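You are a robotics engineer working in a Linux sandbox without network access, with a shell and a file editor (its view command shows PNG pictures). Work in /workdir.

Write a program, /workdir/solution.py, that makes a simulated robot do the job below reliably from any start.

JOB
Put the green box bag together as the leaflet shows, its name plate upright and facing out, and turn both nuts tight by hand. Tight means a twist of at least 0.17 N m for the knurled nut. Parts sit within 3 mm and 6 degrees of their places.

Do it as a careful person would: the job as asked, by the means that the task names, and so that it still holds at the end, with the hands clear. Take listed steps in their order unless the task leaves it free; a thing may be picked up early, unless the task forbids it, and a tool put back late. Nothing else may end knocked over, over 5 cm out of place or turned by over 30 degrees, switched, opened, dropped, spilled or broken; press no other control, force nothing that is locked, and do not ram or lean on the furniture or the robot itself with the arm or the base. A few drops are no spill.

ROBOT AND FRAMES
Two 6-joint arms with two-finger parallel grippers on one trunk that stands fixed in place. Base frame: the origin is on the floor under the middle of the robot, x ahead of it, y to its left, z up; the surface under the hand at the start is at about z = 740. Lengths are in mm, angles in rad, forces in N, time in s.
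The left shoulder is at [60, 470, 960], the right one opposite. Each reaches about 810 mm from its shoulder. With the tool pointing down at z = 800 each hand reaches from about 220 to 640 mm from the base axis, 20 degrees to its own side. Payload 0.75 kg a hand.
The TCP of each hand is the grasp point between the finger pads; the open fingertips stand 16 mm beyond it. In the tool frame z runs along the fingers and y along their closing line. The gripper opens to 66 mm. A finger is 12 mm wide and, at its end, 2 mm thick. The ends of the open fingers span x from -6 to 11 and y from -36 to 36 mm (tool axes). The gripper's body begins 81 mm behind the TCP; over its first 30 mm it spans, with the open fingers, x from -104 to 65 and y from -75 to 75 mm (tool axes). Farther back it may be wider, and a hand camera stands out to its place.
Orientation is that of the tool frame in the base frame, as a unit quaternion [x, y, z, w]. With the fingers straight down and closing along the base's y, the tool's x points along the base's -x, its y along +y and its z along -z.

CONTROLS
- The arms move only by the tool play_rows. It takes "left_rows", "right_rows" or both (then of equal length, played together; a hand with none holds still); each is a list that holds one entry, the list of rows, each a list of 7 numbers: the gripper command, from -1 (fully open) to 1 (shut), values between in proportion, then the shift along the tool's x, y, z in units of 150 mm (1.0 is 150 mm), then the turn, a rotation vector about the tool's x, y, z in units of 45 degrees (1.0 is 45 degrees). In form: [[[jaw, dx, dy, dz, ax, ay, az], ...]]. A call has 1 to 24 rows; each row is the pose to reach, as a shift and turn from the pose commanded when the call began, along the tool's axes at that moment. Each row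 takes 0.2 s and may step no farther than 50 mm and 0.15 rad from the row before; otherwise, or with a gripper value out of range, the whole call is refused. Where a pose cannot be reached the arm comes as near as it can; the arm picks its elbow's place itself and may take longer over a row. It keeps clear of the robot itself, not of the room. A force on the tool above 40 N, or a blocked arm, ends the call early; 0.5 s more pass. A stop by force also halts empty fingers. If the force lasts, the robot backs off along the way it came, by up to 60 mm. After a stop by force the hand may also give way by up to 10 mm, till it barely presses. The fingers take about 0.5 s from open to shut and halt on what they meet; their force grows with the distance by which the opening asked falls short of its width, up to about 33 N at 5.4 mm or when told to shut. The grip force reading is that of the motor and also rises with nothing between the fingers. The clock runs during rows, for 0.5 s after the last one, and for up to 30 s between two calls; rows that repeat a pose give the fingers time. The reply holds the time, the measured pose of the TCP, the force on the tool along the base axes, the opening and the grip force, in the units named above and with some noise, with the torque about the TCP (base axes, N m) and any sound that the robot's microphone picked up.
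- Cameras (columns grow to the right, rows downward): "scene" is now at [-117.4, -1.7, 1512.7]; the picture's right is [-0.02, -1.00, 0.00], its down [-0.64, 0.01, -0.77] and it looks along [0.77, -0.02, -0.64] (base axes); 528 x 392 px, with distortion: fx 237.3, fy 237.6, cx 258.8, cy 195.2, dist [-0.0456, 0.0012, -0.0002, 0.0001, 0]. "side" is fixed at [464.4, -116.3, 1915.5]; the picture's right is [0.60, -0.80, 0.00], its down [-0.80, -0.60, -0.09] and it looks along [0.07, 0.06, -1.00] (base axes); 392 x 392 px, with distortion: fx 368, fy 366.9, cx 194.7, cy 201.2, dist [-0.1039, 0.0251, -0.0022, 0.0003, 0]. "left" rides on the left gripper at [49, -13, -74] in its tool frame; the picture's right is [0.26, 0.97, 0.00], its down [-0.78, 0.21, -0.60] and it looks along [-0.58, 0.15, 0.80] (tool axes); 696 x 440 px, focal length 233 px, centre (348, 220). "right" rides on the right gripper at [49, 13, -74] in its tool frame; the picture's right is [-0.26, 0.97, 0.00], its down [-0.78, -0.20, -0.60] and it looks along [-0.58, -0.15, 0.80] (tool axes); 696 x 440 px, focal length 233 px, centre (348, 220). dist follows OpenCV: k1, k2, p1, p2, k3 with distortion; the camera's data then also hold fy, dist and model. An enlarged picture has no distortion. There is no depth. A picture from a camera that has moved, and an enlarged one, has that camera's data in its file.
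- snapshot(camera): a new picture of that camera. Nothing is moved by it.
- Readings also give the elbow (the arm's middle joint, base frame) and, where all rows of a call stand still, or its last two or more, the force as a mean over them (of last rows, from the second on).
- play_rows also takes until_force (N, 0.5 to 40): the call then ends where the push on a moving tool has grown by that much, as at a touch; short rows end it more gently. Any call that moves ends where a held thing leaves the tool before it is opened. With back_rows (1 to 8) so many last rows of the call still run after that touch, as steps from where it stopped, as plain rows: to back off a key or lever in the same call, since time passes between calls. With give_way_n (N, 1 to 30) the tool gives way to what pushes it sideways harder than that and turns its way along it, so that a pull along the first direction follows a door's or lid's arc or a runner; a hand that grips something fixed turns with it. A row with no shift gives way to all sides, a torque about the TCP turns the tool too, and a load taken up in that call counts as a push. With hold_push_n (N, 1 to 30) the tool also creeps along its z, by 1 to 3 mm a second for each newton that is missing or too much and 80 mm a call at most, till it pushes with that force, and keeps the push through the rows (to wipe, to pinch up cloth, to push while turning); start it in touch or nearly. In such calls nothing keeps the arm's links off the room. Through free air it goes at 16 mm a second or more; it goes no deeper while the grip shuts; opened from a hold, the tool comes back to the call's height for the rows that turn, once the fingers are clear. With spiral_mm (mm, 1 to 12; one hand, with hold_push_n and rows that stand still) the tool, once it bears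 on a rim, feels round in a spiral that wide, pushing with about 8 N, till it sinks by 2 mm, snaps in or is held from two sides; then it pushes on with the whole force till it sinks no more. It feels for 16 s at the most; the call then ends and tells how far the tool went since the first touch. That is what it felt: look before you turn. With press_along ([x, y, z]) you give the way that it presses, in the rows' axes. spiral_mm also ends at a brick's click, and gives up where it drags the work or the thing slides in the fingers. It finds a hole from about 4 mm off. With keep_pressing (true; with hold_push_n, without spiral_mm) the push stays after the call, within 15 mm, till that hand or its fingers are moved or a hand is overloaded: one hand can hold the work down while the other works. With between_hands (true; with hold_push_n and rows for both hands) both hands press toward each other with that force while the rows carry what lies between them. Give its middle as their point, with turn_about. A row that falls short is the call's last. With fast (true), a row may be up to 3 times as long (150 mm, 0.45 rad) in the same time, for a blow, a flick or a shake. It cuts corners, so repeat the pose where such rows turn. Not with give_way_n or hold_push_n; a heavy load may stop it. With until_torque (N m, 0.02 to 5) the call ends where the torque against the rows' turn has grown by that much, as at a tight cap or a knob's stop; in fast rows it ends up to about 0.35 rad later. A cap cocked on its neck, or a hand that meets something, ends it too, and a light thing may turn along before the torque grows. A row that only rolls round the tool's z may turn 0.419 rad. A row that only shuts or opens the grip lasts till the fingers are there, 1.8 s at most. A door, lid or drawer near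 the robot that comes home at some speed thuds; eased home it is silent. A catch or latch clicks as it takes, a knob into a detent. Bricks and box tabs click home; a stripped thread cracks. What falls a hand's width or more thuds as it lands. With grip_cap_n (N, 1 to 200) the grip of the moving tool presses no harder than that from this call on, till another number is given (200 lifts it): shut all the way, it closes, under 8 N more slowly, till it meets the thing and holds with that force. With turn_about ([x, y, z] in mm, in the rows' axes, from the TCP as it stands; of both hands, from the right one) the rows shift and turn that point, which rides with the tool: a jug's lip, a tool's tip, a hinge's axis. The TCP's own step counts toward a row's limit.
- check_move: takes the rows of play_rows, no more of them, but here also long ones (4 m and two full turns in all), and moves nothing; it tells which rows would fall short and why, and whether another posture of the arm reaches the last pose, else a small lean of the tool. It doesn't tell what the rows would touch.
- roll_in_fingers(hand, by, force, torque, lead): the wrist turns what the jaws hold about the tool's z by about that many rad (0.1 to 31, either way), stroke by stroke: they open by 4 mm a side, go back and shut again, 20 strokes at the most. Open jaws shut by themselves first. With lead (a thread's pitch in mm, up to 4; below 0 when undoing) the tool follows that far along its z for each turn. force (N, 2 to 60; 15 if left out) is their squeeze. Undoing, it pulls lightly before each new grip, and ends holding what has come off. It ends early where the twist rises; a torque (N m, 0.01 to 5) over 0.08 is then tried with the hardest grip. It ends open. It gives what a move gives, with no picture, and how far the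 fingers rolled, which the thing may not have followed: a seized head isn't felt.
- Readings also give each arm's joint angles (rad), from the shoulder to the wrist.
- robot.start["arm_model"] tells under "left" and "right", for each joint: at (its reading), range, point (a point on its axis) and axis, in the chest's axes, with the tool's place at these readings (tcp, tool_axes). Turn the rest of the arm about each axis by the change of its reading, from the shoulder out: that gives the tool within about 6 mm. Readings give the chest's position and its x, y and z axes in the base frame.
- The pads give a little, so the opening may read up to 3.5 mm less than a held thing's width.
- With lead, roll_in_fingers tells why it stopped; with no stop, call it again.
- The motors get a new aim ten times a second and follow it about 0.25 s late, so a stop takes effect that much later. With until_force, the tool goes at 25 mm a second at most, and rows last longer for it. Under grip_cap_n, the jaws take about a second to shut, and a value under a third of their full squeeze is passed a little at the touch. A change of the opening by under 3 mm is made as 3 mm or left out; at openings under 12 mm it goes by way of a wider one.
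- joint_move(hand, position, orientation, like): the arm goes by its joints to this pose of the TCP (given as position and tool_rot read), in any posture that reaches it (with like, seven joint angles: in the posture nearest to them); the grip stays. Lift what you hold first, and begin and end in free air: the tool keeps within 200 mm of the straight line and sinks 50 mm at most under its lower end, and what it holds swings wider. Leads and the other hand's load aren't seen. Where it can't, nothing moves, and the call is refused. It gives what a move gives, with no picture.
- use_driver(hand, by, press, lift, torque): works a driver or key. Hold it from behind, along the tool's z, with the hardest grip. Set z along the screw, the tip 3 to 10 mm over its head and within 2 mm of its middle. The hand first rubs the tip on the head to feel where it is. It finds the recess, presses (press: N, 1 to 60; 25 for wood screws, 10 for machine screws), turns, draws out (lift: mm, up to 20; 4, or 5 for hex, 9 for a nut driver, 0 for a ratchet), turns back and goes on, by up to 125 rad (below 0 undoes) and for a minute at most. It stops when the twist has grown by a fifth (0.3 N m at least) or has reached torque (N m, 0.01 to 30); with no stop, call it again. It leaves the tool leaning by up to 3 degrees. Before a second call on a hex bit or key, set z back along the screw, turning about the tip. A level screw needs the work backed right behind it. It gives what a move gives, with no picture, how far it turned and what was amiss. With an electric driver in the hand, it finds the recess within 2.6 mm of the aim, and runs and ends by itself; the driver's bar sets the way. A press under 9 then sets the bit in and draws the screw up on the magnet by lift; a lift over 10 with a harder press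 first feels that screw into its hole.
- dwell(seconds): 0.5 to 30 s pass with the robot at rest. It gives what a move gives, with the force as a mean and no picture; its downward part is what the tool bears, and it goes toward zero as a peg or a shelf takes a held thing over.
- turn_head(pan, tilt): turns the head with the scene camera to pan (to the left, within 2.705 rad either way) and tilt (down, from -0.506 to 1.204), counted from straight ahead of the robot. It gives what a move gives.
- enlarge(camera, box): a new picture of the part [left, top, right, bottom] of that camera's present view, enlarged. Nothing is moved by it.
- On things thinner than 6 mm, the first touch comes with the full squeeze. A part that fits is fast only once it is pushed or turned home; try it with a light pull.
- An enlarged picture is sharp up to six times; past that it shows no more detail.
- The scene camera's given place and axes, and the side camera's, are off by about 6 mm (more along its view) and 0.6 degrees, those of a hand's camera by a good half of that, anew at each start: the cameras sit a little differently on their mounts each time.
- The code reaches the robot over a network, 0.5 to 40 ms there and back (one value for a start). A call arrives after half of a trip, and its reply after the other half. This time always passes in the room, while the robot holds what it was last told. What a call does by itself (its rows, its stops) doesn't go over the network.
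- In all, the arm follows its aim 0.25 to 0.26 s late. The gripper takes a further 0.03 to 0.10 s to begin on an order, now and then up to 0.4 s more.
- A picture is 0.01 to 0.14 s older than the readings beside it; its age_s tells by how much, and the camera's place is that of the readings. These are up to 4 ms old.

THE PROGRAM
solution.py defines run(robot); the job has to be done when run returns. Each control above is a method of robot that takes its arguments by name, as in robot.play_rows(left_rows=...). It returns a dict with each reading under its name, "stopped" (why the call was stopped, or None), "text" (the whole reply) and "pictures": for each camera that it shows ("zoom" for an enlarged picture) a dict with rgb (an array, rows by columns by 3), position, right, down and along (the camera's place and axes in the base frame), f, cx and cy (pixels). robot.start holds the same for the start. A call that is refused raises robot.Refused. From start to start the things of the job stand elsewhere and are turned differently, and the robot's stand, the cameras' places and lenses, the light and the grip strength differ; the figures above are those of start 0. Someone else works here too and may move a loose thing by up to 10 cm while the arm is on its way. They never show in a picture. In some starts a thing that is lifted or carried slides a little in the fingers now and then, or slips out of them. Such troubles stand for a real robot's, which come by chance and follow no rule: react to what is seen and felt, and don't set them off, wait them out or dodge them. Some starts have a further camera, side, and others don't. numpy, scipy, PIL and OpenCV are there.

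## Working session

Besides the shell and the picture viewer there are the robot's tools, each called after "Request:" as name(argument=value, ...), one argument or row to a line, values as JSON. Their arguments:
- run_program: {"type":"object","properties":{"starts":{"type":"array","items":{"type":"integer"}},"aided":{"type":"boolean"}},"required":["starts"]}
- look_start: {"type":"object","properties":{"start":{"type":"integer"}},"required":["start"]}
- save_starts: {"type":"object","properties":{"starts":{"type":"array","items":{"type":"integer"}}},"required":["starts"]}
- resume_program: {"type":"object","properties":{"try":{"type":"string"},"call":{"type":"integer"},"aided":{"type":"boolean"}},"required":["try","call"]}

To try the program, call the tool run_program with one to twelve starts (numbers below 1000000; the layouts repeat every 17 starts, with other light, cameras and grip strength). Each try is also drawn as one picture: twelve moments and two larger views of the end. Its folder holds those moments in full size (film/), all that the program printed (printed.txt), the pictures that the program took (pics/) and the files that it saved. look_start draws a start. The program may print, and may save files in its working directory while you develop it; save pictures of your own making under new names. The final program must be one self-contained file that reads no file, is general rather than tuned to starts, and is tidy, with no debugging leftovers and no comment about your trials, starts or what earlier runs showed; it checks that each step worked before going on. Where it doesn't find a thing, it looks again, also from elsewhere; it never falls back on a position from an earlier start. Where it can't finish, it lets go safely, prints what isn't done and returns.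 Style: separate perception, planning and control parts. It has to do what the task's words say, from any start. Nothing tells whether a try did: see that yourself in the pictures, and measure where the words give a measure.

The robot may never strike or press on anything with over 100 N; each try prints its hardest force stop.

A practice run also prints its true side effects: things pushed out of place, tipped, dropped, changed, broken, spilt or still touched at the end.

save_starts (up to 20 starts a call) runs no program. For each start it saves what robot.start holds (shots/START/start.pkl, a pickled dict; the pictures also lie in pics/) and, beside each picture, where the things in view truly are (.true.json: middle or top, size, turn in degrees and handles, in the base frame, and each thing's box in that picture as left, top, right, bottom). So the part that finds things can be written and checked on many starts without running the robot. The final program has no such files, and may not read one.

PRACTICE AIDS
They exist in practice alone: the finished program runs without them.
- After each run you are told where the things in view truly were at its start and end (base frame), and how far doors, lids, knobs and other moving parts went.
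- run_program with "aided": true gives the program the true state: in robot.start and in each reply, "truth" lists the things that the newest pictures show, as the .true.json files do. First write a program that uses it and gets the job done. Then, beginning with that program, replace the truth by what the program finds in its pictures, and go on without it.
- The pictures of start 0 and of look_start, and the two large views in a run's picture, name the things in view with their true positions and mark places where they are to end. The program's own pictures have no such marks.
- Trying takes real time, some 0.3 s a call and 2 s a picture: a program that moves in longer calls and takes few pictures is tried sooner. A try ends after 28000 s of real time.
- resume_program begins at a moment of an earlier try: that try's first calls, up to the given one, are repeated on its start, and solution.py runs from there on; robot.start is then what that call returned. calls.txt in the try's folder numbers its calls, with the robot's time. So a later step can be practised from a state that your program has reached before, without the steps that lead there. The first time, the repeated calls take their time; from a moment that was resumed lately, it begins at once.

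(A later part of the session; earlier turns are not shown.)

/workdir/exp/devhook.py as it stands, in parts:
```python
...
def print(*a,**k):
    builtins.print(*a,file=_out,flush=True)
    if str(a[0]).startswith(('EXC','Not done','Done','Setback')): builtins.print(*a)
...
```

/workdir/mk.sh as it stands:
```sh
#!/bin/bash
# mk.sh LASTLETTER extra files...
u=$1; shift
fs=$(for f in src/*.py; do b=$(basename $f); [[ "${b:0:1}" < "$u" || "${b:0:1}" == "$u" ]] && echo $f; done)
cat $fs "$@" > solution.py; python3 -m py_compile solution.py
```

View /workdir/runs/041_start201/film.png

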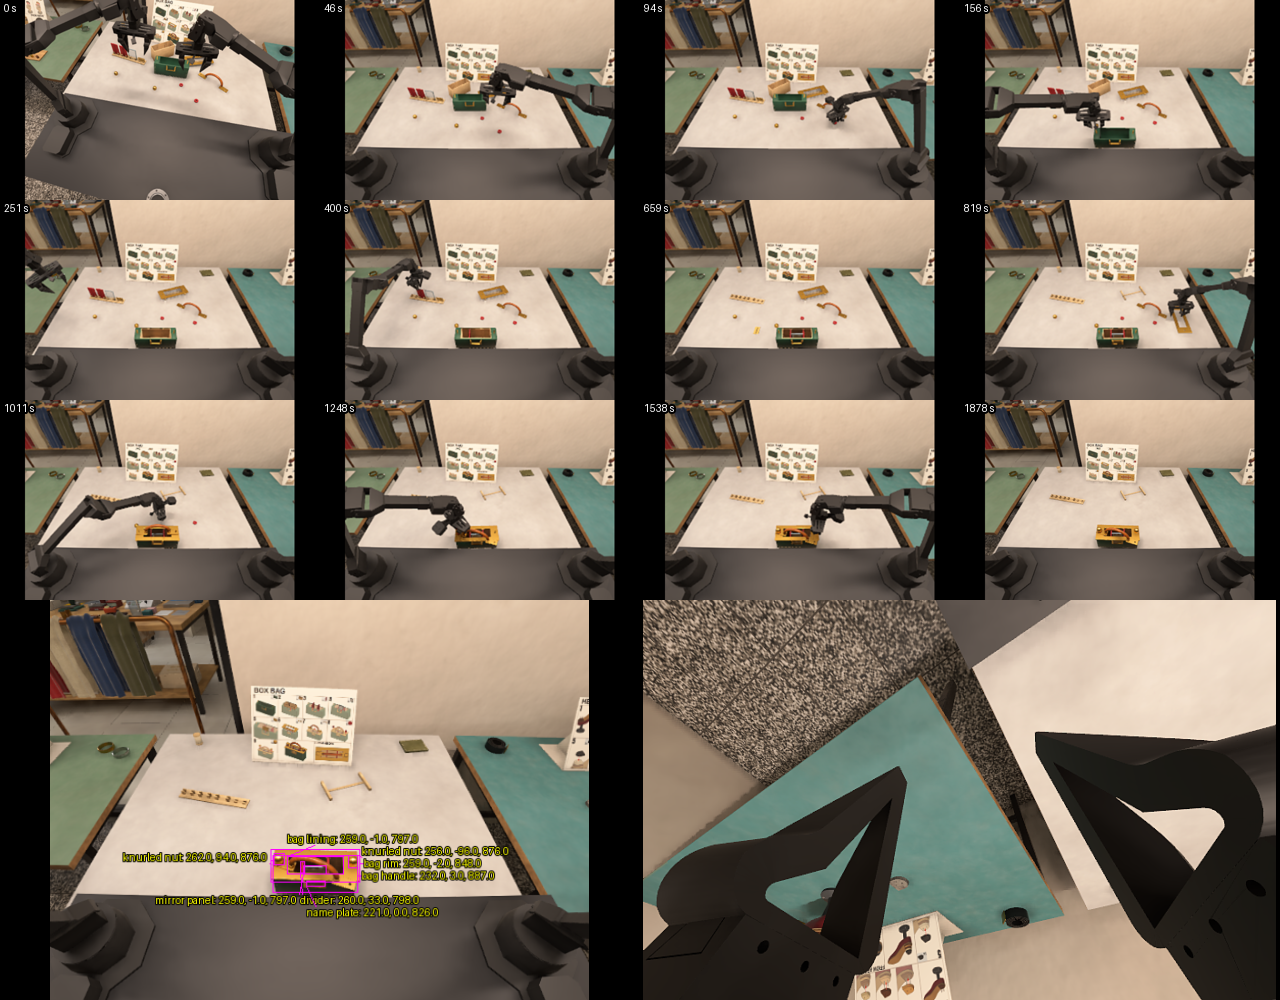

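View /workdir/runs/041_start209/film.png

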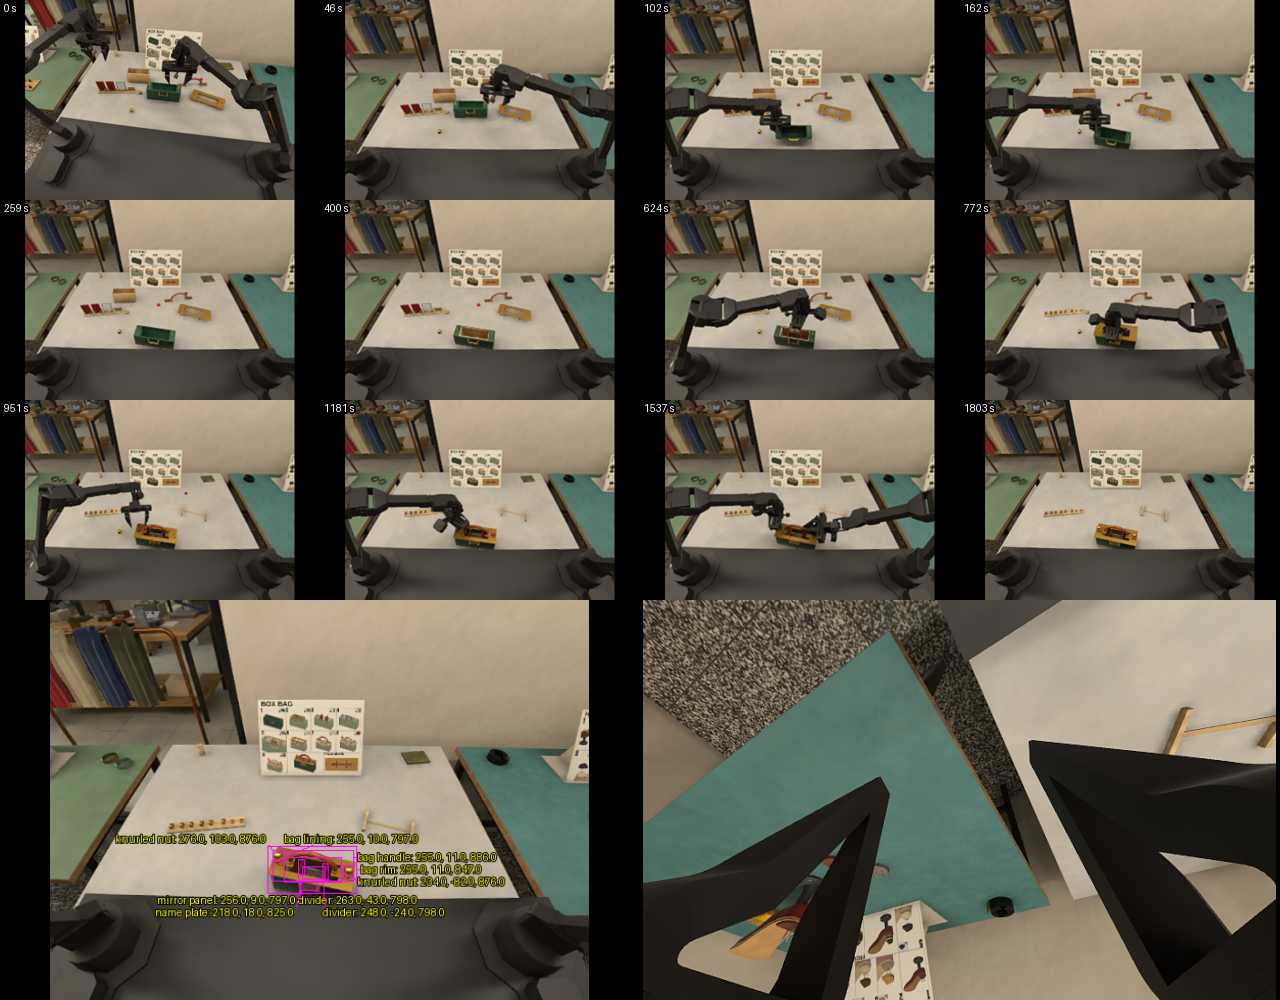

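```bash
cd /workdir; ls runs/041_start201 runs/041_start201/film; ls runs/041_start201/pics | wc -l; cat v.py; cat exp/devhook.py; cat res.py
```

```text
runs/041_start201:
calls.txt
film
film.png
pics
printed.txt
solution.py

runs/041_start201/film:
00_0s.png
01_46s.png
02_94s.png
03_156s.png
04_251s.png
05_400s.png
06_659s.png
07_819s.png
08_1011s.png
09_1248s.png
10_1538s.png
11_1878s.png
572
# v.py RUN cols scale m12 c34 ...   (m: measurement overlay after; b: before; c: plain picture at call)
from dev import *
load_src(globals(),'i');R=Run(sys.argv[1],globals());sc=float(sys.argv[3]);ims=[]
for a in sys.argv[4:]:
    n=int(a[1:])
    if a[0]=='c': ims.append(overlay(R.world(0),R.picture(n),[],sc,text=a))
    elif a[0]=='a':
        c=R.meas[n]['call'];ms=[k for k,M in enumerate(R.meas) if M['call']==c];ims.append(R.show(ms[-1],sc,True,[R.meas[k]['name'] for k in ms]))
    else: ims.append(R.show(n,sc,a[0]=='m'))
sheet(ims,cols=int(sys.argv[2]))


import pickle,time,sys,os,traceback
np.set_printoptions(precision=2,suppress=True,linewidth=160)
import builtins
_out=open('log.txt','w')
def print(*a,**k):
    builtins.print(*a,file=_out,flush=True)
    if str(a[0]).startswith(('EXC','Not done','Done','Setback')): builtins.print(*a)
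LOG=[];MEAS=[];T0=time.time()
class Tap:
    def __init__(s,r): s._r=r;s.start=r.start;s.Refused=r.Refused;LOG.append(('start',{},r.start))
    def __getattr__(s,name):
        def f(**k):
            r=getattr(s._r,name)(**k);Tap.N+=1;LOG.append((name,k,r))
            if r.get('stopped'): print('  STOP',Tap.N,name,r['stopped'])
            t=r.get('text','')
            for l in t.split('\n'):
                if 'sound' in l.lower() or 'hear' in l.lower() or 'thud' in l or 'click' in l: print('  SOUND',Tap.N,l[:200])
            return r
        return f
Tap.N=0
_measure=World.measure
def measure_(self,picture,name):
    before=self.snapshot();j=dict(self.joints);g=dict(self.gap);a=self.relative(picture.camera,name)
    share=_measure(self,picture,name);b=self.relative(picture.camera,name)
    d=step_between(np.eye(4),inverse(a)@b)*[1,1,1,57.3,57.3,57.3]
    if share is not None:
        MEAS.append(dict(call=Tap.N,name=name,share=share,before=before[:3]+(np.diag(before[3]).astype(np.float32),),after=self.snapshot()[:3],joints=j,gap=g,lw=float(self.shapes['lining'].high[1]*2)))
        print(f'   m{len(MEAS)-1} c{Tap.N} {picture.camera[:-7]} f{picture.f:.0f} {name} {share:.2f}',' '.join(f'{x:.1f}' for x in d))
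    return share
World.measure=measure_
def _trace(cls,name,show=lambda s,a,r:''):
    fn=getattr(cls,name)
    def w(s,*a,**k):
        n=Tap.N;t=time.process_time()
        r=fn(s,*a,**k);print(f'{" " if cls is not Job else "== "}{name} c{n}-{Tap.N} {time.process_time()-t:.0f}s',show(s,a,r));return r
    setattr(cls,name,w)
_trace(Arm,'settle',lambda s,a,r:f"{r} miss {np.array(s.miss(*a[:3]))} sag {(s.sag*1000).round()}")
_trace(Hand,'take',lambda s,a,r:f"{a[0]} {s.name} lean {a[1].lean/DEG:.0f} gap {s.arm.gap} off {step_between(inverse(a[1].tool),s.world.relative(s.name,a[0]))*[1,1,1,57.3,57.3,57.3]}")
for _n in ('set_down','press_on','steady_bag'): _trace(Hand,_n,lambda s,a,r:f"{s.name} F {s.link.last[s.name+'_ft_force']}")
_trace(Insertion,'_engage',lambda s,a,r:f"{r} height {s.height():.1f}")
_trace(Insertion,'_sinks_to',lambda s,a,r:f"{r} {np.array(s.arm.miss(a[0],s.hand.underside(),-UP))} Fz {s.hand.link.last[s.hand.name+'_ft_force'][2]}")
_trace(ThreadStart,'_takes',lambda s,a,r:f"{r} height {s.height():.1f}")
_trace(NutTurning,'_take_anew',lambda s,a,r:f"nut {s.world.local[s.nut][2,3]-125:.1f} in hand {s.world.relative(s.hand.name,s.nut)[:3,3]} gap {s.arm.gap} bag {s.world.place('bag')[:2,3]} {yaw_of(s.world.place('bag'))/DEG:.1f}")
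_trace(NutTurning,'_turn_firmly',lambda s,a,r:f"in hand {s.world.relative(s.hand.name,s.nut)[:3,3]} gap {s.arm.gap} "+' '.join(f"{x*100:.0f}" for x in r))
_trace(Arm,'press',lambda s,a,r:f"{r} {s.link.last[s.hand+'_ft_force']} q-c {((s.world.joints[s.hand]-s.command)*1000).round()}")
_trace(Finder,'height_in_bag',lambda s,a,r:f"{a[0]} {r if r is None else round(r,1)}")
_score=Overview.score;SC=[]
def score_(s,b): r=_score(s,b);SC.append(r);return r
Overview.score=score_
_gone=Eyes._gone
def gone_(s,p,n):
    r=_gone(s,p,n)
    if SC and not isinstance(SC[-1],str): SC[-1]=f"{n[:2]}{SC[-1]*100:.0f}"
    return r
Eyes._gone=gone_
def _sc(s,a,r):
    t=' '.join(map(str,SC));SC.clear();return t+f" unknown {[n for n in THINGS if not s.world.knows(n)]}"
_trace(Eyes,'review_table',_sc)
for _n in ('survey','bring_bag','fit','tighten'): _trace(Job,_n,lambda s,a,r:f"{a} t={time.time()-T0:.0f} clock {s.link.last.get('clock')} "+(str(step_between(SEATS[a[0]],s.world.relative('bag',a[0]))*[1,1,1,57.3,57.3,57.3]) if a else ''))
def _pl(T): return f"{T[:3,3].round()} tilt {tilt_of(T)/DEG:.0f} yaw {yaw_of(T)/DEG:.0f}"
def _cy(c): return f"{c.hand} lean {c.grip.lean/DEG:.0f} pinch {c.grip.pinch.frame[:3,3]} w{c.grip.width} cost {c.cost:.1f} goal {_pl(c.goal)}" if c.hand else 'NONE'
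_trace(Eyes,'likely_spots',lambda s,a,r:f"{a[0]} near {s.world.last_place[a[0]][:3,3].round()} {r.round().tolist()}")
FG=[];_fg=Eyes._fit_guess
def fg_(s,n,p):
    global print
    pr=print;print=lambda *a,**k:None;k=len(MEAS);r=_fg(s,n,p);print=pr;del MEAS[k:];FG.append((sum(r),r[0],s.world.place(n)));return r
Eyes._fit_guess=fg_
def _id(s,a,r):
    t=' | '.join(f"m{m:.2f} e{e:.2f} t{tilt_of(T)/DEG:.0f}" for m,e,T in sorted(FG,key=lambda o:-o[0])[:3]);FG.clear()
    w=s.world;IDS.append(dict(call=Tap.N,name=a[0],ok=r,snap=w.snapshot(),last=w.last_place[a[0]],pics=[(p.call,p.readings) for p in a[1]]))
    return f"{a[0]} {r} {_pl(w.place(a[0])) if r else ''} unread {s.unread} {t}"
IDS=[];_trace(Eyes,'identify',_id)
_picture=Eyes.picture
def picture_(s,*a,**k): p=_picture(s,*a,**k);p.call=Tap.N;return p
Eyes.picture=picture_
_trace(Planner,'relay',lambda s,a,r:f"{s.name} picks {len(a[0])} {_cy(r)}")
_trace(Planner,'push',lambda s,a,r:f"{s.name} {r[0]} {r[2]} "+(f'slant {slant(r[1])/DEG:.0f} at {r[1][:3,3]}' if r[0] else ''))
_trace(Arm,'move_by',lambda s,a,r:f"{a[0]} {s.tool[:3,3]} F {s.link.last[s.hand+'_ft_force']}")
_trace(Planner,'anywhere',lambda s,a,r:f"{s.name} {_cy(r)}")
_trace(Job,'_seating',lambda s,a,r:f"{_cy(r)[:60]} slip {a[0].slip()[0]:.1f} {a[0].slip()[1]/DEG:.1f}")
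for _n,_f in list(READERS.items()):
    def _w(p,w,n,f=_f):
        r=f(p,w,n)
        if r[0] is not None: print('  READ',n,p.camera,'c',getattr(p,'call',0),[k for k,F in enumerate(kind_of(n).flips) if np.allclose(F,r[0])],r[1])
        return r
    READERS[_n]=_w
PLAY=[];_play=Arm._play
def play_(s,commands,**k):
    q0=s.world.joints[s.hand];c0=s.command
    try: _play(s,commands,**k)
    finally: PLAY.append(dict(call=Tap.N,hand=s.hand,q0=q0,c0=c0,commands=np.array(commands),q=s.world.joints[s.hand],side=s.side.copy(),sag=s.sag.copy(),by=sys._getframe(1).f_code.co_name,load=s.world.riding_on(s.hand)))
Arm._play=play_
STATES=[];RESUME=None
_persist=Job.persist
_locate=Job.locate
def locate_(job,name):
    _locate(job,name)
    if getattr(job,'tag',None): keep(job,job.tag)
Job.locate=locate_
def persist_(job,step,*a):
    job.tag=('' if step==job.fit else 'tighten ')+a[0] if a else None
    if a: keep(job,job.tag)
    return _persist(job,step,*a)
def keep(job,tag):
    w=job.world
    if not any(x.part for x in job.hands.values()): STATES.append(dict(call=Tap.N,tag=tag,snap=w.snapshot(),joints=dict(w.joints),gap=dict(w.gap),
        sets=(set(w.missed),set(w.upset),set(job.eyes.unread),dict(w.last_place)),arms={h:(x.arm.command,x.arm.opening,x.arm.sag,x.arm.side) for h,x in job.hands.items()},
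        whole={c:{k:v for k,v in p.__dict__.items() if k!='smooth'} for c,p in job.eyes.whole.items()}))
Job.persist=persist_
def resumed(robot):
    S=RESUME;Tap.N=S['call'];LOG.extend([('none',{},{})]*S['call'])
    job=Job.__new__(Job);w=job.world=World(np.eye(4));w.restore(S['snap']);w.joints=dict(S['joints']);w.gap=dict(S['gap'])
    job.link=Link(robot,w);e=job.eyes=Eyes.__new__(Eyes);e.link,e.world,e.whole=job.link,w,{}
    for c,d in S['whole'].items(): e.whole[c]=Picture.__new__(Picture);e.whole[c].__dict__.update(d)
    job.hands={h:Hand(job.link,w,e,h) for h in HANDS}
    for h,x in job.hands.items(): x.arm.command,x.arm.opening,x.arm.sag,x.arm.side=S['arms'][h]
    names=list(SEATS);job.failed_grips=[];job.insertions=0;job.finder=Finder(w,e,job.hands)
    w.missed,w.upset,e.unread,w.last_place=S.get('sets',(set(),set(),{'plate'},w.last_place))
    steps=[(job.fit,n,n) for n in names]+[(job.tighten,n,'tighten '+n) for n in NUTS];tags=[x[2] for x in steps]
    for f,n,_ in steps[tags.index(S['tag']):tags.index(S['until'])+1]:
        if not job.persist(f,n): print('Not done:',n);break
_run=run
def run(robot):
    try: (resumed if RESUME else _run)(Tap(robot))
    except Exception as e: print("EXC",repr(e),[f"{f.name}:{f.lineno}" for f in traceback.extract_tb(e.__traceback__) if f.name!="w"])
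    finally:
        for _,_,r in LOG:
            for p in (r.get('pictures') or {}).values(): p.pop('rgb',None)
        pickle.dump(dict(log=LOG,meas=MEAS,play=PLAY,states=STATES,ids=IDS),open('dev.pkl','wb'))
# res.py RUN tag|call|idN [until] [files]: builds a solution that resumes there
import sys,pickle,base64,zlib,subprocess
from dev import *
d=pickle.load(open(rundir(sys.argv[1])+'/dev.pkl','rb'));k=sys.argv[2]
if k.startswith('id'):
    load_src(globals(),'m');I=d['ids'][int(k[2:])];S=[s for s in d['states'] if s['call']<=I['call']][-1]
    w=World(np.eye(4));w.restore(I['snap']);L=Link.__new__(Link);L.world=w;w.joints=dict(S['joints']);w.gap=dict(S['gap'])
    L._read([r for n,a,r in d['log'][:I['call']+1] if 'left_joint angles' in r][-1])
    S.update(call=I['call'],snap=I['snap'],joints=w.joints,gap=w.gap,arms={h:(HOME[h],66.,*v[2:]) for h,v in S['arms'].items()})
else: S=[s for s in d['states'] if (s['call']>=int(k) if k.isdigit() else s['tag']==k)][0]
S['until']=sys.argv[3] if len(sys.argv)>3 else 'nut 2'
open('exp/resume.py','w').write('import zlib,base64\nRESUME=pickle.loads(zlib.decompress(base64.b64decode(%r)))\n'%base64.b64encode(zlib.compress(pickle.dumps(S))))
subprocess.run('./mk.sh m exp/devhook.py '+' '.join(sys.argv[4:])+' exp/resume.py',shell=True);print(rundir(sys.argv[1]),'call',S['call'],S['tag'])
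```

```bash
cd /workdir && ls runs/041_start201/pics | grep png | tr '\n' ' ' | cut -c1-6000; echo; awk '$2>780 && $2<1120' runs/041_start201/calls.txt | grep -v play_rows | tr '\n' ';'; cat mont.py
```

```text
000_left.png 000_right.png 000_scene.png 000_side.png 002_scene.png 006_zoom.png 007_zoom.png 008_zoom.png 009_zoom.png 010_zoom.png 011_zoom.png 012_zoom.png 014_zoom.png 015_zoom.png 016_zoom.png 017_zoom.png 020_left.png 022_left.png 025_left.png 032_right.png 034_right.png 037_right.png 042_zoom.png 043_zoom.png 044_zoom.png 050_zoom.png 058_zoom.png 063_zoom.png 065_zoom.png 074_zoom.png 079_zoom.png 080_zoom.png 081_zoom.png 087_zoom.png 097_zoom.png 1006_zoom.png 1015_zoom.png 1016_zoom.png 1017_zoom.png 1020_zoom.png 1028_zoom.png 111_zoom.png 116_zoom.png 117_zoom.png 118_zoom.png 119_zoom.png 120_zoom.png 121_zoom.png 126_zoom.png 130_zoom.png 135_left.png 138_zoom.png 139_left.png 142_zoom.png 143_left.png 153_zoom.png 154_left.png 158_zoom.png 159_left.png 171_zoom.png 174_zoom.png 179_zoom.png 180_zoom.png 181_zoom.png 186_zoom.png 196_zoom.png 200_zoom.png 204_zoom.png 205_zoom.png 214_zoom.png 215_zoom.png 220_zoom.png 221_zoom.png 226_zoom.png 227_zoom.png 239_zoom.png 240_zoom.png 241_zoom.png 242_zoom.png 246_zoom.png 252_zoom.png 257_zoom.png 260_zoom.png 261_zoom.png 272_zoom.png 273_zoom.png 278_zoom.png 279_zoom.png 290_zoom.png 291_zoom.png 292_zoom.png 293_zoom.png 298_zoom.png 303_zoom.png 307_zoom.png 310_zoom.png 311_zoom.png 315_zoom.png 316_zoom.png 319_zoom.png 320_zoom.png 331_zoom.png 332_zoom.png 333_zoom.png 334_zoom.png 338_zoom.png 344_zoom.png 348_zoom.png 350_zoom.png 351_zoom.png 358_zoom.png 359_zoom.png 364_zoom.png 365_zoom.png 370_zoom.png 380_zoom.png 381_zoom.png 382_zoom.png 383_zoom.png 384_zoom.png 386_zoom.png 391_zoom.png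 396_zoom.png 399_zoom.png 405_zoom.png 413_zoom.png 416_zoom.png 420_zoom.png 422_zoom.png 423_zoom.png 429_zoom.png 430_zoom.png 432_zoom.png 433_zoom.png 437_zoom.png 438_zoom.png 446_zoom.png 447_zoom.png 448_zoom.png 449_zoom.png 454_zoom.png 458_zoom.png 462_zoom.png 464_zoom.png 470_zoom.png 474_zoom.png 475_zoom.png 476_zoom.png 480_zoom.png 485_zoom.png 489_zoom.png 491_zoom.png 492_zoom.png 497_zoom.png 498_zoom.png 509_zoom.png 510_zoom.png 517_zoom.png 518_zoom.png 520_zoom.png 521_zoom.png 523_zoom.png 524_zoom.png 533_zoom.png 534_zoom.png 536_zoom.png 537_zoom.png 539_zoom.png 540_zoom.png 548_zoom.png 549_zoom.png 550_zoom.png 551_zoom.png 555_zoom.png 562_zoom.png 567_zoom.png 569_zoom.png 570_zoom.png 574_zoom.png 575_zoom.png 577_zoom.png 578_zoom.png 586_zoom.png 587_zoom.png 588_zoom.png 589_zoom.png 593_zoom.png 599_zoom.png 603_zoom.png 605_zoom.png 606_zoom.png 611_zoom.png 612_zoom.png 614_zoom.png 615_zoom.png 623_zoom.png 624_zoom.png 625_zoom.png 626_zoom.png 630_zoom.png 636_zoom.png 640_zoom.png 642_zoom.png 643_zoom.png 647_zoom.png 648_zoom.png 651_zoom.png 652_zoom.png 654_zoom.png 655_zoom.png 663_zoom.png 664_zoom.png 665_zoom.png 666_zoom.png 670_zoom.png 679_zoom.png 683_zoom.png 686_zoom.png 687_zoom.png 691_zoom.png 692_zoom.png 696_zoom.png 697_zoom.png 704_zoom.png 711_zoom.png 718_zoom.png 725_zoom.png 733_zoom.png 740_zoom.png 747_zoom.png 759_zoom.png 760_zoom.png 761_zoom.png 765_zoom.png 771_zoom.png 772_zoom.png 773_zoom.png 777_zoom.png 784_zoom.png 788_zoom.png 791_zoom.png 799_zoom.png 803_zoom.png 804_zoom.png 805_zoom.png 809_zoom.png 815_zoom.png 819_zoom.png 822_zoom.png 823_zoom.png 826_zoom.png 827_zoom.png 832_zoom.png 833_zoom.png 839_zoom.png 846_zoom.png 853_zoom.png 860_zoom.png 868_zoom.png 875_zoom.png 880_zoom.png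 887_zoom.png 898_zoom.png 899_zoom.png 900_zoom.png 904_zoom.png 911_zoom.png 920_zoom.png 921_zoom.png 922_zoom.png 925_zoom.png 933_zoom.png 942_zoom.png 943_zoom.png 944_zoom.png 947_zoom.png 956_zoom.png 965_zoom.png 966_zoom.png 967_zoom.png 970_zoom.png 981_zoom.png 990_zoom.png 991_zoom.png 992_zoom.png 995_zoom.png 

407 780.9 s enlarge;411 787.0 s enlarge;413 794.1 s enlarge;419 803.0 s enlarge;422 811.0 s joint_move;423 811.0 s enlarge;424 811.0 s enlarge;425 811.1 s enlarge;428 819.0 s enlarge;433 828.0 s enlarge;437 833.2 s enlarge;439 839.5 s enlarge;440 839.8 s enlarge;445 850.0 s enlarge;446 850.2 s enlarge;456 873.2 s enlarge;457 873.4 s enlarge;464 888.7 s enlarge;465 888.9 s enlarge;467 891.9 s enlarge;468 892.4 s enlarge;470 894.7 s enlarge;471 895.0 s enlarge;479 912.8 s enlarge;480 913.0 s enlarge;482 915.7 s enlarge;483 915.9 s enlarge;485 918.4 s enlarge;486 918.6 s enlarge;493 934.0 s joint_move;494 934.0 s enlarge;495 934.2 s enlarge;496 934.2 s enlarge;497 934.3 s enlarge;501 944.0 s enlarge;508 958.0 s enlarge;512 963.5 s enlarge;514 968.8 s enlarge;515 968.9 s enlarge;519 976.6 s enlarge;520 977.0 s enlarge;522 979.7 s enlarge;523 980.1 s enlarge;530 995.0 s joint_move;531 995.0 s enlarge;532 995.2 s enlarge;533 995.2 s enlarge;534 995.3 s enlarge;538 1006.7 s enlarge;543 1015.6 s enlarge;547 1021.1 s enlarge;549 1026.0 s enlarge;550 1026.1 s enlarge;555 1036.6 s enlarge;556 1036.7 s enlarge;558 1039.5 s enlarge;559 1039.6 s enlarge;566 1053.1 s joint_move;567 1053.1 s enlarge;568 1053.3 s enlarge;569 1053.3 s enlarge;570 1053.3 s enlarge;574 1062.3 s enlarge;579 1071.3 s enlarge;583 1076.7 s enlarge;585 1080.5 s enlarge;586 1080.6 s enlarge;590 1088.5 s enlarge;591 1088.6 s enlarge;594 1094.0 s enlarge;595 1094.1 s enlarge;597 1096.8 s enlarge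;598 1096.9 s enlarge;605 1110.6 s joint_move;606 1110.6 s enlarge;607 1110.8 s enlarge;608 1110.8 s enlarge;609 1110.8 s enlarge;import sys
from PIL import Image, ImageDraw
def mont(files,out,cols=2,rot=None,scale=1):
    ims=[Image.open(f).convert('RGB') for f in files]
    ims=[i.rotate(180) if (rot if rot is not None else i.size==(696,440)) else i for i in ims]
    ims=[i.resize((int(i.width*scale),int(i.height*scale)),Image.LANCZOS) for i in ims]
    w=max(i.width for i in ims);h=max(i.height for i in ims)
    M=Image.new('RGB',(w*cols,h*((len(ims)+cols-1)//cols)))
    for k,i in enumerate(ims):
        ImageDraw.Draw(i).text((3,3),files[k].split('/')[-1],fill=(0,255,255))
        M.paste(i,(k%cols*w,k//cols*h))
    M.save(out)
if __name__=='__main__':
    import glob
    d=sys.argv[1];cols=int(sys.argv[2]);sc=float(sys.argv[3])
    d=glob.glob(f'runs/{d}*')[0]
    mont([glob.glob(f'{d}/pics/{int(n):03d}_*.png')[0] for n in sys.argv[4:]],'pics/m.png',cols,scale=sc)
```

```bash
cd /workdir && cat src/l_hands.py
```

```text
# =============================================================================
# Control: what a hand does with a part
# =============================================================================

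HOME = {hand: backward(hand, pose((200, 620 * side, 1050), pointing_down(0.3 * side))) for hand, side in SIDE.items()}
GENTLE_GRIP, TURNING_GRIP, FULL_GRIP = 9, 15, 200


class Hand:
    def __init__(self, link, world, eyes, name):
        self.link, self.world, self.eyes, self.name = link, world, eyes, name
        self.arm, self.part, self.grip = Arm(link, world, name), None, None

    def at_home(self):
        return np.abs(self.world.joints[self.name] - HOME[self.name]).max() < 0.1

    def park(self):
        if not self.at_home():
            self.arm.travel(self.world.tool_at(self.name, HOME[self.name]))
            self.arm.jump(HOME[self.name])

    def tool_for(self, place):
        """The tool's pose that has the held part at a place."""
        return place @ self.world.relative(self.part, self.name)

    def underside(self):
        """The held part's lower corners, in the tool frame."""
        shape = kind_of(self.part).shape
        return apply(self.world.relative(self.name, self.part), box(*zip(shape.low[:2], shape.high[:2]), (0,)))

    def slip(self):
        """How far (mm, rad) the held part is from where the grip has it."""
        step = step_between(self.grip.tool @ pose(PAD), self.world.relative(self.part, self.name) @ pose(PAD))
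        return norm(step[:3]), norm(step[3:])

    def present_grip(self):
        return self.grip.slid_to(self.world.relative(self.part, self.name))

    def see(self, name, also=()):
        if name not in self.eyes.look(self.name, [name], also=also):
            raise Setback(f"the {self.name} hand doesn't see the {name}")

    def holds(self, grip):
        return max(grip.width - 4.5 - 10 * grip.pinch.soft, 1) < self.arm.gap < grip.width + 2.5

    def is_empty(self):
        return self.arm.gap <= 1

    def check_hold(self):
        if self.is_empty():
            raise Setback(f"the {self.part} has slipped out of the {self.name} hand")
        if self.slip()[1] > 20 * DEG:
            raise Setback(f"the {self.part} isn't held the way that was planned")

    def _check_load(self):
        if not self.is_empty() and self.part != "bag":
            self.eyes.look(self.name, [self.part])
        self.check_hold()

    def _lift(self):
        """How high a part is lifted before it goes anywhere; the bag droops in the fingers."""
        return LIFT + (22 if self.part == "bag" else 4)

    def _note_hold(self, part, grip):
        """The pads have centred the part and squared it up."""
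        frame = self.world.relative(self.name, part) @ grip.pinch.frame
        across = frame[:3, 1] * np.sign(frame[1, 1])
        squared = pose(frame[:3, 3] * [1, 0, 1], turn(np.cross(across, Y)) @ frame[:3, :3])
        self.part, self.grip = part, grip
        self.world.put(part, squared @ inverse(grip.pinch.frame), np.full(6, 1e-3), self.name)
        self.world.shake(part, np.array([1.2, 0.4, 1.0, 0.015, 0.025, 0.015]), self.arm.tool @ pose(PAD))
        if grip.pinch.soft:
            self.world.shapes[part] = lining_shape(round(2 * self.arm.gap + 2) / 2)

    def _watch(self, part, planned):
        """Makes sure that a part is still about where it was planned for."""
        if not self.eyes.look(self.name, [part]):
            self.world.miss(part)
            raise Setback(f"the {self.name} hand doesn't see the {part}")
        step = step_between(planned, self.world.place(part))
        if norm(step[:3]) > 12 or norm(step[3:]) > 20 * DEG:
            raise Setback(f"the {part} isn't where it was")

    def _reach_round(self, part, grip):
        """Brings the open fingers round a part by sight; returns the tool's pose there."""
        world, arm, planned = self.world, self.arm, self.world.place(part)

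        def tool(back=0.0):
            return backed(gripping_pose(kind_of(part).shape, world.place(part), grip), back)

        stand_off, along = tool(grip.depth + STAND_OFF), tool()[:3, 2]
        arm.open_to(WIDEST if Surroundings(world, self.name).finger_room(stand_off, WIDEST) > 6 else grip.opening)
        arm.travel(stand_off)
        self._watch(part, planned)
        arm.open_to(grip.opening)
        for _ in range(3):
            arm.settle(tool(grip.depth + 4), FINGER_TIP[:4], along, 0.8)
            self._watch(part, planned)
            miss = arm.miss(tool(grip.depth + 4), FINGER_TIP[:4], along)[0]
            if miss < 1.2:
                break
        if miss > 3:
            raise Setback(f"the {self.name} hand doesn't get to the {part}")
        arm.sink(tool())
        return tool()

    def take(self, part, grip):
        tool = self._reach_round(part, grip)
        self.arm.shut(GENTLE_GRIP if grip.pinch.soft else FULL_GRIP)
        if not self.holds(grip):
            self.arm.open_to(grip.opening)
            self.withdraw(part)
            self.world.lose(part)
            raise Setback(f"the {self.name} hand gets no proper hold of the {part}")
        self._note_hold(part, grip)
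        self.arm.line(raised(tool, self._lift()), pace=6)
        self._check_load()

    def release(self, opening):
        self.arm.open_to(opening)
        self.world.shapes[self.part], self.part = kind_of(self.part).shape, None

    def withdraw(self, part):
        """Rises until the fingers are clear of a part; a finger that is under it is drawn out first."""
        shape = kind_of(part).shape
        if abs(self.arm.tool[2, 1]) > 0.25:
            depth = depth_in(shape, self.world.relative(part, self.name), self.arm.gap)
            self.arm.line(backed(self.arm.tool, depth + 15))
        top = apply(self.world.place(part), shape.hull)[:, 2].max()
        tips = apply(self.arm.tool, fingertips(self.arm.gap))[:, 2].min()
        self.arm.line(raised(self.arm.tool, max(top - tips, 0) + 20))
        self.arm.open_to(WIDEST)

    def set_down(self, goal):
        """Lowers the held part onto the table. Unless it stands upright there, it has to be looked for anew."""
        world, part = self.world, self.part
        self.arm.travel(self.tool_for(raised(goal, self._lift())))
        self._check_load()
        self.arm.settle(self.tool_for(raised(goal, self._lift() - 25)), self.underside(), -UP, 2.0, tries=4)
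        self.arm.line(self.tool_for(raised(goal, -1.5)), pace=3)
        place = world.place(part)
        self.release(self.grip.parting)
        if is_upright(goal):
            place = pose((*place[:2, 3], TABLE), rot_z(yaw_of(place)))
        world.put(part, place, spread(2.5, 0.1, 0.1, 1.5))
        self.withdraw(part)
        if not is_upright(goal) or not self.eyes.look(self.name, [part]):
            world.lose(part)

    def _point_at(self, tool):
        """Brings the shut fingertips to just above a pose."""
        self.arm.shut(GENTLE_GRIP)
        self.arm.travel(raised(tool, 45))
        self.arm.settle(raised(tool, 25), FINGER_TIP[:4], -UP, 1.0, tries=5)
        self.arm.sink(raised(tool, 5))

    def press_on(self, part, force):
        """Presses on a part's top, and stays there."""
        touch = pressing_pose(self.world, self.name, part, apply(self.world.place(part), fit_of(part).top))
        if not touch.hand:
            raise Setback(f"the {self.name} hand has no room to press on the {part}")
        self._point_at(touch.goal)
        if not self.arm.press(force, touch.goal[2, 3]):
            raise Setback(f"the {self.name} hand doesn't meet the {part}")

    def push(self, part, tool, way):
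        """Pushes a part over the table with shut fingertips. Where it ends has to be looked for."""
        self._point_at(tool)
        self.arm.rise(-5, 3)
        self.arm.move_by(way, 5)
        self.arm.move_by(45 * UP - 8 * unit(way), 8)
        self.world.lose(part)
        self.arm.open_to(WIDEST)
        self.park()

    def steady_bag(self, nut):
        """Takes hold of the bag by its handle, on the side that is far from a nut."""
        cost, tool = steadying_pose(self.world, self.name, nut)
        if cost == np.inf:
            raise Setback(f"the {self.name} hand has no room to hold the bag")
        aim = inverse(self.world.place("handle")) @ tool
        self.arm.open_to(WIDEST)
        self.arm.travel(raised(tool, 50))
        self.see("handle", also=["bag"])
        self.arm.settle(raised(self.world.place("handle") @ aim, 12), FINGER_TIP[:4], -UP, 1.0, tries=5)
        self.arm.sink(self.world.place("handle") @ aim)
        self.arm.shut(GENTLE_GRIP)
        if not 8 < self.arm.gap < 17:
            raise Setback(f"the {self.name} hand has no proper hold of the handle")

    def back_off(self):
        """After a setback: gets clear of things. A part that has left the fingers counts as lost."""
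        if self.part:
            self.arm.let_fingers_settle()
            if not self.is_empty():
                return self.arm.get_clear()
            self.world.lose(self.part)
            self.release(8.0)
        elif self.arm.opening == 0 and not self.is_empty():
            self.arm.open_to(self.arm.gap + 12)
        self.park()
        self.arm.open_to(WIDEST)


# =============================================================================
# Control: putting a part in
# =============================================================================

class Insertion:
    """Brings the part that a hand holds to its seat."""

    def __init__(self, hand, turned):
        self.hand, self.arm, self.world, self.eyes = hand, hand.arm, hand.world, hand.eyes
        self.part, self.fit, self.turned = hand.part, fit_of(hand.part), turned

    def tool(self, height):
        return self.hand.tool_for(raised(seat_of(self.world, self.part), height) @ self.turned)

    def height(self):
        """How far the held part is above its seat."""
        return apply(inverse(seat_of(self.world, self.part)) @ self.arm.tool, self.hand.underside())[:, 2].mean()

    def _look(self):
        """Measures the held part and what it goes into; returns what was seen."""
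        shape = kind_of(self.part).shape
        mouth = apply(raised(seat_of(self.world, self.part), self.fit.entry),
                      box(*zip(shape.low[:2] - 15, shape.high[:2] + 15), (0,)))
        points = np.vstack([self.eyes.outline([self.part]), mouth])
        names = list(dict.fromkeys(["bag", *self.fit.hosts, self.part]))
        return self.eyes.look("scene", names, points) | self.eyes.look(self.hand.name, names, points)

    def sight(self):
        self.hand.check_hold()
        seen = self._look()
        self.hand.check_hold()
        if "bag" not in seen:
            self.world.miss("bag")
        if not {self.part, "bag"} <= seen:
            raise Setback(f"the {self.part} and the bag are not both in sight")

    def line_up(self, stages):
        """Brings the held part to the first of some tool poses by sight, coming in toward the second."""
        for _ in range(4):
            start, end = stages()[:2]
            along = unit(step_between(start, end)[:3])
            self.arm.settle(start, self.hand.underside(), along, 0.6)
            self.sight()
            across, short = self.arm.miss(stages()[0], self.hand.underside(), along)
            if across < 0.9 and short < 1.6:
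                break
        if across > 3:
            raise Setback(f"the {self.part} can't be lined up with its place")

    def after_touch(self):
        self.world.shake("bag", spread(0.8, 0, 0, 0.3))
        self.world.shake(self.part, np.array([0.3, 0.1, 0.3, 0.005, 0.015, 0.005]), self.arm.tool @ pose(PAD))

    def _stages(self, corner):
        seat = seat_of(self.world, self.part)
        return [self.hand.tool_for(seat @ stage) for stage in lead_in(self.part, self.turned, corner)]

    def _steadiness(self, corner):
        """A stroke is steadiest when the shoulder keeps sinking and the elbow is well bent."""
        first, last = (self.world.joints_for(self.hand.name, tool) for tool in self._stages(corner)[:2])
        return (np.clip((last[1] - first[1]) / 0.01, -1, 0.5) + 2 * min(first[2], 1.0)
                + 20 * min(room_in_joints(first), room_in_joints(last), 0.05))

    def _sinks_to(self, tool, pace, slack):
        self.arm.line(tool, pace=pace)
        corners = self.hand.underside()
        return (apply(self.arm.tool, corners) - apply(tool, corners))[:, 2].mean() < slack

    def _engage(self):
        """Brings the part a little way in; tells whether it went."""
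        corner = max(box(BOTH, BOTH, (0,))[:, :2], key=self._steadiness)
        self.line_up(lambda: self._stages(corner))
        went = all(self._sinks_to(tool, 1.5, 4.0) for tool in self._stages(corner)[1:])
        self.after_touch()
        if went:
            self.sight()
        return went and self.height() < lead_in(self.part, self.turned, corner)[-1][2, 3] + 4.5

    def _slide_home(self):
        """Takes the part down as far as the fingers have room; tells whether it went."""
        last = Planner(self.world, self.part).release_height(self.hand.name, self.tool(0), self.hand.grip.parting)
        last = self.fit.entry / 3 if last is None else last
        heights = np.arange(last, max(self.fit.entry - 25, last + 1), 22)[::-1]
        return all(self._sinks_to(self.tool(height), 5, 6.0) for height in heights)

    def run(self):
        hand = self.hand
        self.arm.travel(self.tool(self.fit.entry + 20))
        for _ in range(4):
            self.sight()
            if self._engage() and self._slide_home():
                hand.release(hand.grip.parting)
                self.world.put(self.part, SEATS[self.part], spread(0.7, 1.5, 0.7, 0.5), "bag")
                return hand.withdraw(self.part)
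            self.after_touch()
            self.arm.line(self.tool(self.fit.entry + 15))
        raise Setback(f"the {self.part} doesn't go in")


# =============================================================================
# Control: the nuts
# =============================================================================

STROKE, NUT_OPENING = 5.6, 37.0
STROKE_SINKS = THREAD_PITCH * STROKE / (2 * np.pi)
SNUG, ENOUGH_TWIST, TIGHT = 0.08, 0.22, 0.34  # N m as read, of which about 0.03 is the wrist's own friction


def wound_back(world, hand, tool):
    """The turn about the upright that puts the wrist, with the tool pointing down, at the start of a stroke."""
    return pose(axes=rot_z(STROKE / 2 - SIDE[hand] * world.joints_for(hand, tool)[5]))


class ThreadStart(Insertion):
    """Sets the nut that a hand holds on its stud, and gives it its first turn."""

    def _takes(self):
        self.line_up(lambda: [self.tool(self.fit.entry + 3), self.tool(0)])
        self.arm.line(self.tool(self.fit.entry - 4), pace=1.5)
        turned = self.height() < self.fit.entry - 0.3 and self.arm.roll(STROKE, STROKE_SINKS, until_torque=SNUG)
        self.after_touch()
        self.hand.check_hold()
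        return turned and {self.part, "bag"} <= self._look() and self.height() < self.fit.entry - 1.3

    def run(self):
        self.turned = self.turned @ wound_back(self.world, self.hand.name, self.tool(0))
        self.arm.travel(self.tool(self.fit.entry + 20))
        for _ in range(3):
            self.sight()
            if self._takes():
                height = self.height()
                self.arm.rise(3)
                self.hand.release(NUT_OPENING)
                return self.world.put(self.part, raised(SEATS[self.part], height), spread(0.3, 1, 0.3, 0.1), "bag")
            self.arm.roll(self.arm.rolled_to(-STROKE / 2), -STROKE_SINKS)
            self.arm.line(self.tool(self.fit.entry + 15))
        raise Setback(f"the thread doesn't take the {self.part}")


class NutTurning:
    """Turns a nut that is on its stud."""

    def __init__(self, hand, nut):
        self.hand, self.nut, self.arm, self.world = hand, nut, hand.arm, hand.world
        self.light, self.firm = (Grip(kind_of(nut).shape, kind_of(nut).pinches[0], 0.0, False, on_axis)
                                 for on_axis in (True, False))

    def _tool(self, grip):
        place = self.world.place(self.nut)
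        return place @ wound_back(self.world, self.hand.name, place @ grip.tool) @ grip.tool

    def _look(self):
        """Brass hardly shows on brass; the nut's place also follows from the parts round it."""
        self.world.shake("bag", spread(1.5, 0, 0, 0.7))
        near = [self.nut.replace("nut", "washer"), "handle", "rim"]
        if not self.hand.eyes.look(self.hand.name, [self.nut], also=near):
            self.hand.see("bag")

    def _get_round(self, grip):
        """Brings the open fingers down round the nut."""
        self.arm.open_to(NUT_OPENING)
        self.arm.settle(raised(self._tool(grip), 22), FINGER_TIP[:4], -UP, 1.0)
        self.arm.sink(self._tool(grip))

    def come(self):
        if self.hand.at_home():
            self.arm.travel(raised(self._tool(self.firm), 45))
            self._look()
            self._get_round(self.firm)

    def _take_anew(self, grip, force, aside, deeper):
        """Opens, winds the wrist back, and takes the nut by its knurl, within so much aside and so much deeper."""
        self.arm.open_to(NUT_OPENING)
        self.arm.roll(self.arm.rolled_to(-STROKE / 2), step=0.41)
        for attempt in range(4):
            self._look()
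            x, y, z = (inverse(self.arm.tool) @ self._tool(grip))[:3, 3]
            if abs(x) < aside + 0.5 * attempt and abs(y) < 3.5 and -deeper < z < 2.5:
                self.arm.shut(force)
                break
            self._get_round(grip)
        if not self.hand.holds(grip):
            self.world.miss(self.nut)
            raise Setback(f"the {self.hand.name} hand gets no proper hold of the {self.nut}")

    def _let_go(self):
        self.arm.open_to(NUT_OPENING)
        self.hand.withdraw(self.nut)

    def run_down(self):
        """Turns the nut lightly, stroke by stroke, until it bears on its washer."""
        self.come()
        for _ in range(12):
            self._take_anew(self.light, TURNING_GRIP, 3.0, 5.5)
            free = self.arm.roll(STROKE, STROKE_SINKS, until_torque=SNUG)
            self.world.local[self.nut] = raised(self.world.local[self.nut], -STROKE_SINKS * (1 if free else 0.5))
            self.world.shake(self.nut, spread(0, 0.4, 0, 0))
            if not free and self.world.local[self.nut][2, 3] < SEATS[self.nut][2, 3] + 2.8:
                return self._let_go()
        raise Setback(f"the {self.nut} doesn't run down")

    def _turn_firmly(self):
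        """Turns on in small steps until the nut is tight or the fingers slip; returns the twists on the way."""
        self._take_anew(self.firm, FULL_GRIP, 1.3, 3.8)
        twists, turned = [0.0], 0.0
        while turned < 1.2 and twists[-1] < TIGHT and (max(twists) < ENOUGH_TWIST or twists[-1] > max(twists) - 0.1):
            step = 0.035 if twists[-1] > 0.13 else 0.07
            self.arm.roll(step)
            twists, turned = twists + [self.arm.twist], turned + step
        self.arm.unwind()
        return np.array(twists)

    def tighten(self):
        """The twist may rise and fall before the nut is home, so only a high one is believed at once. A grip that is
        too weak for that has to give enough twist several times over."""
        stalls = 0
        for _ in range(14):
            twists = self._turn_firmly()
            stalls = stalls + 1 if (twists[1:] + twists[:-1]).max() / 2 >= ENOUGH_TWIST else 0
            if twists[-1] >= TIGHT or stalls == 4:
                return self._let_go()
        raise Setback(f"the {self.nut} doesn't get tight")
```

```bash
cd /workdir && python3 mont.py 041_start201 4 0.5 497 498 509 510 517 518 520 521 533 534 536 537 539 540 548 549 && python3 -c "
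from PIL import Image;print(Image.open('pics/m.png').size)"
```

```text
(1392, 880)
```

View /workdir/pics/m.png

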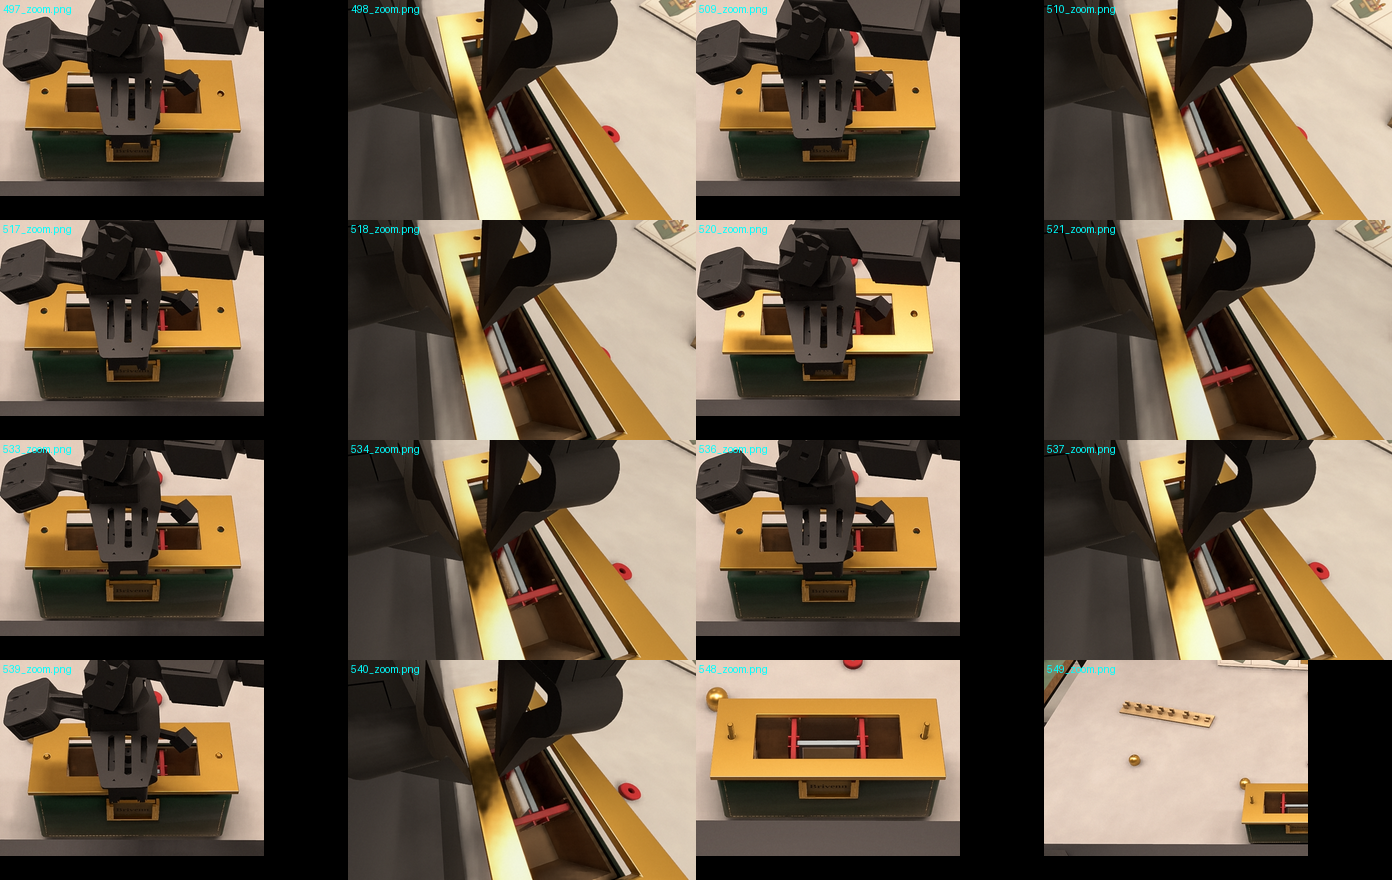

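```bash
cd /workdir && python3 mont.py 041_start201 3 0.66 569 570 574 575 577 578 586 614 623 && python3 -c "
from PIL import Image;print(Image.open('pics/m.png').size)"
```

```text
(1377, 870)
```

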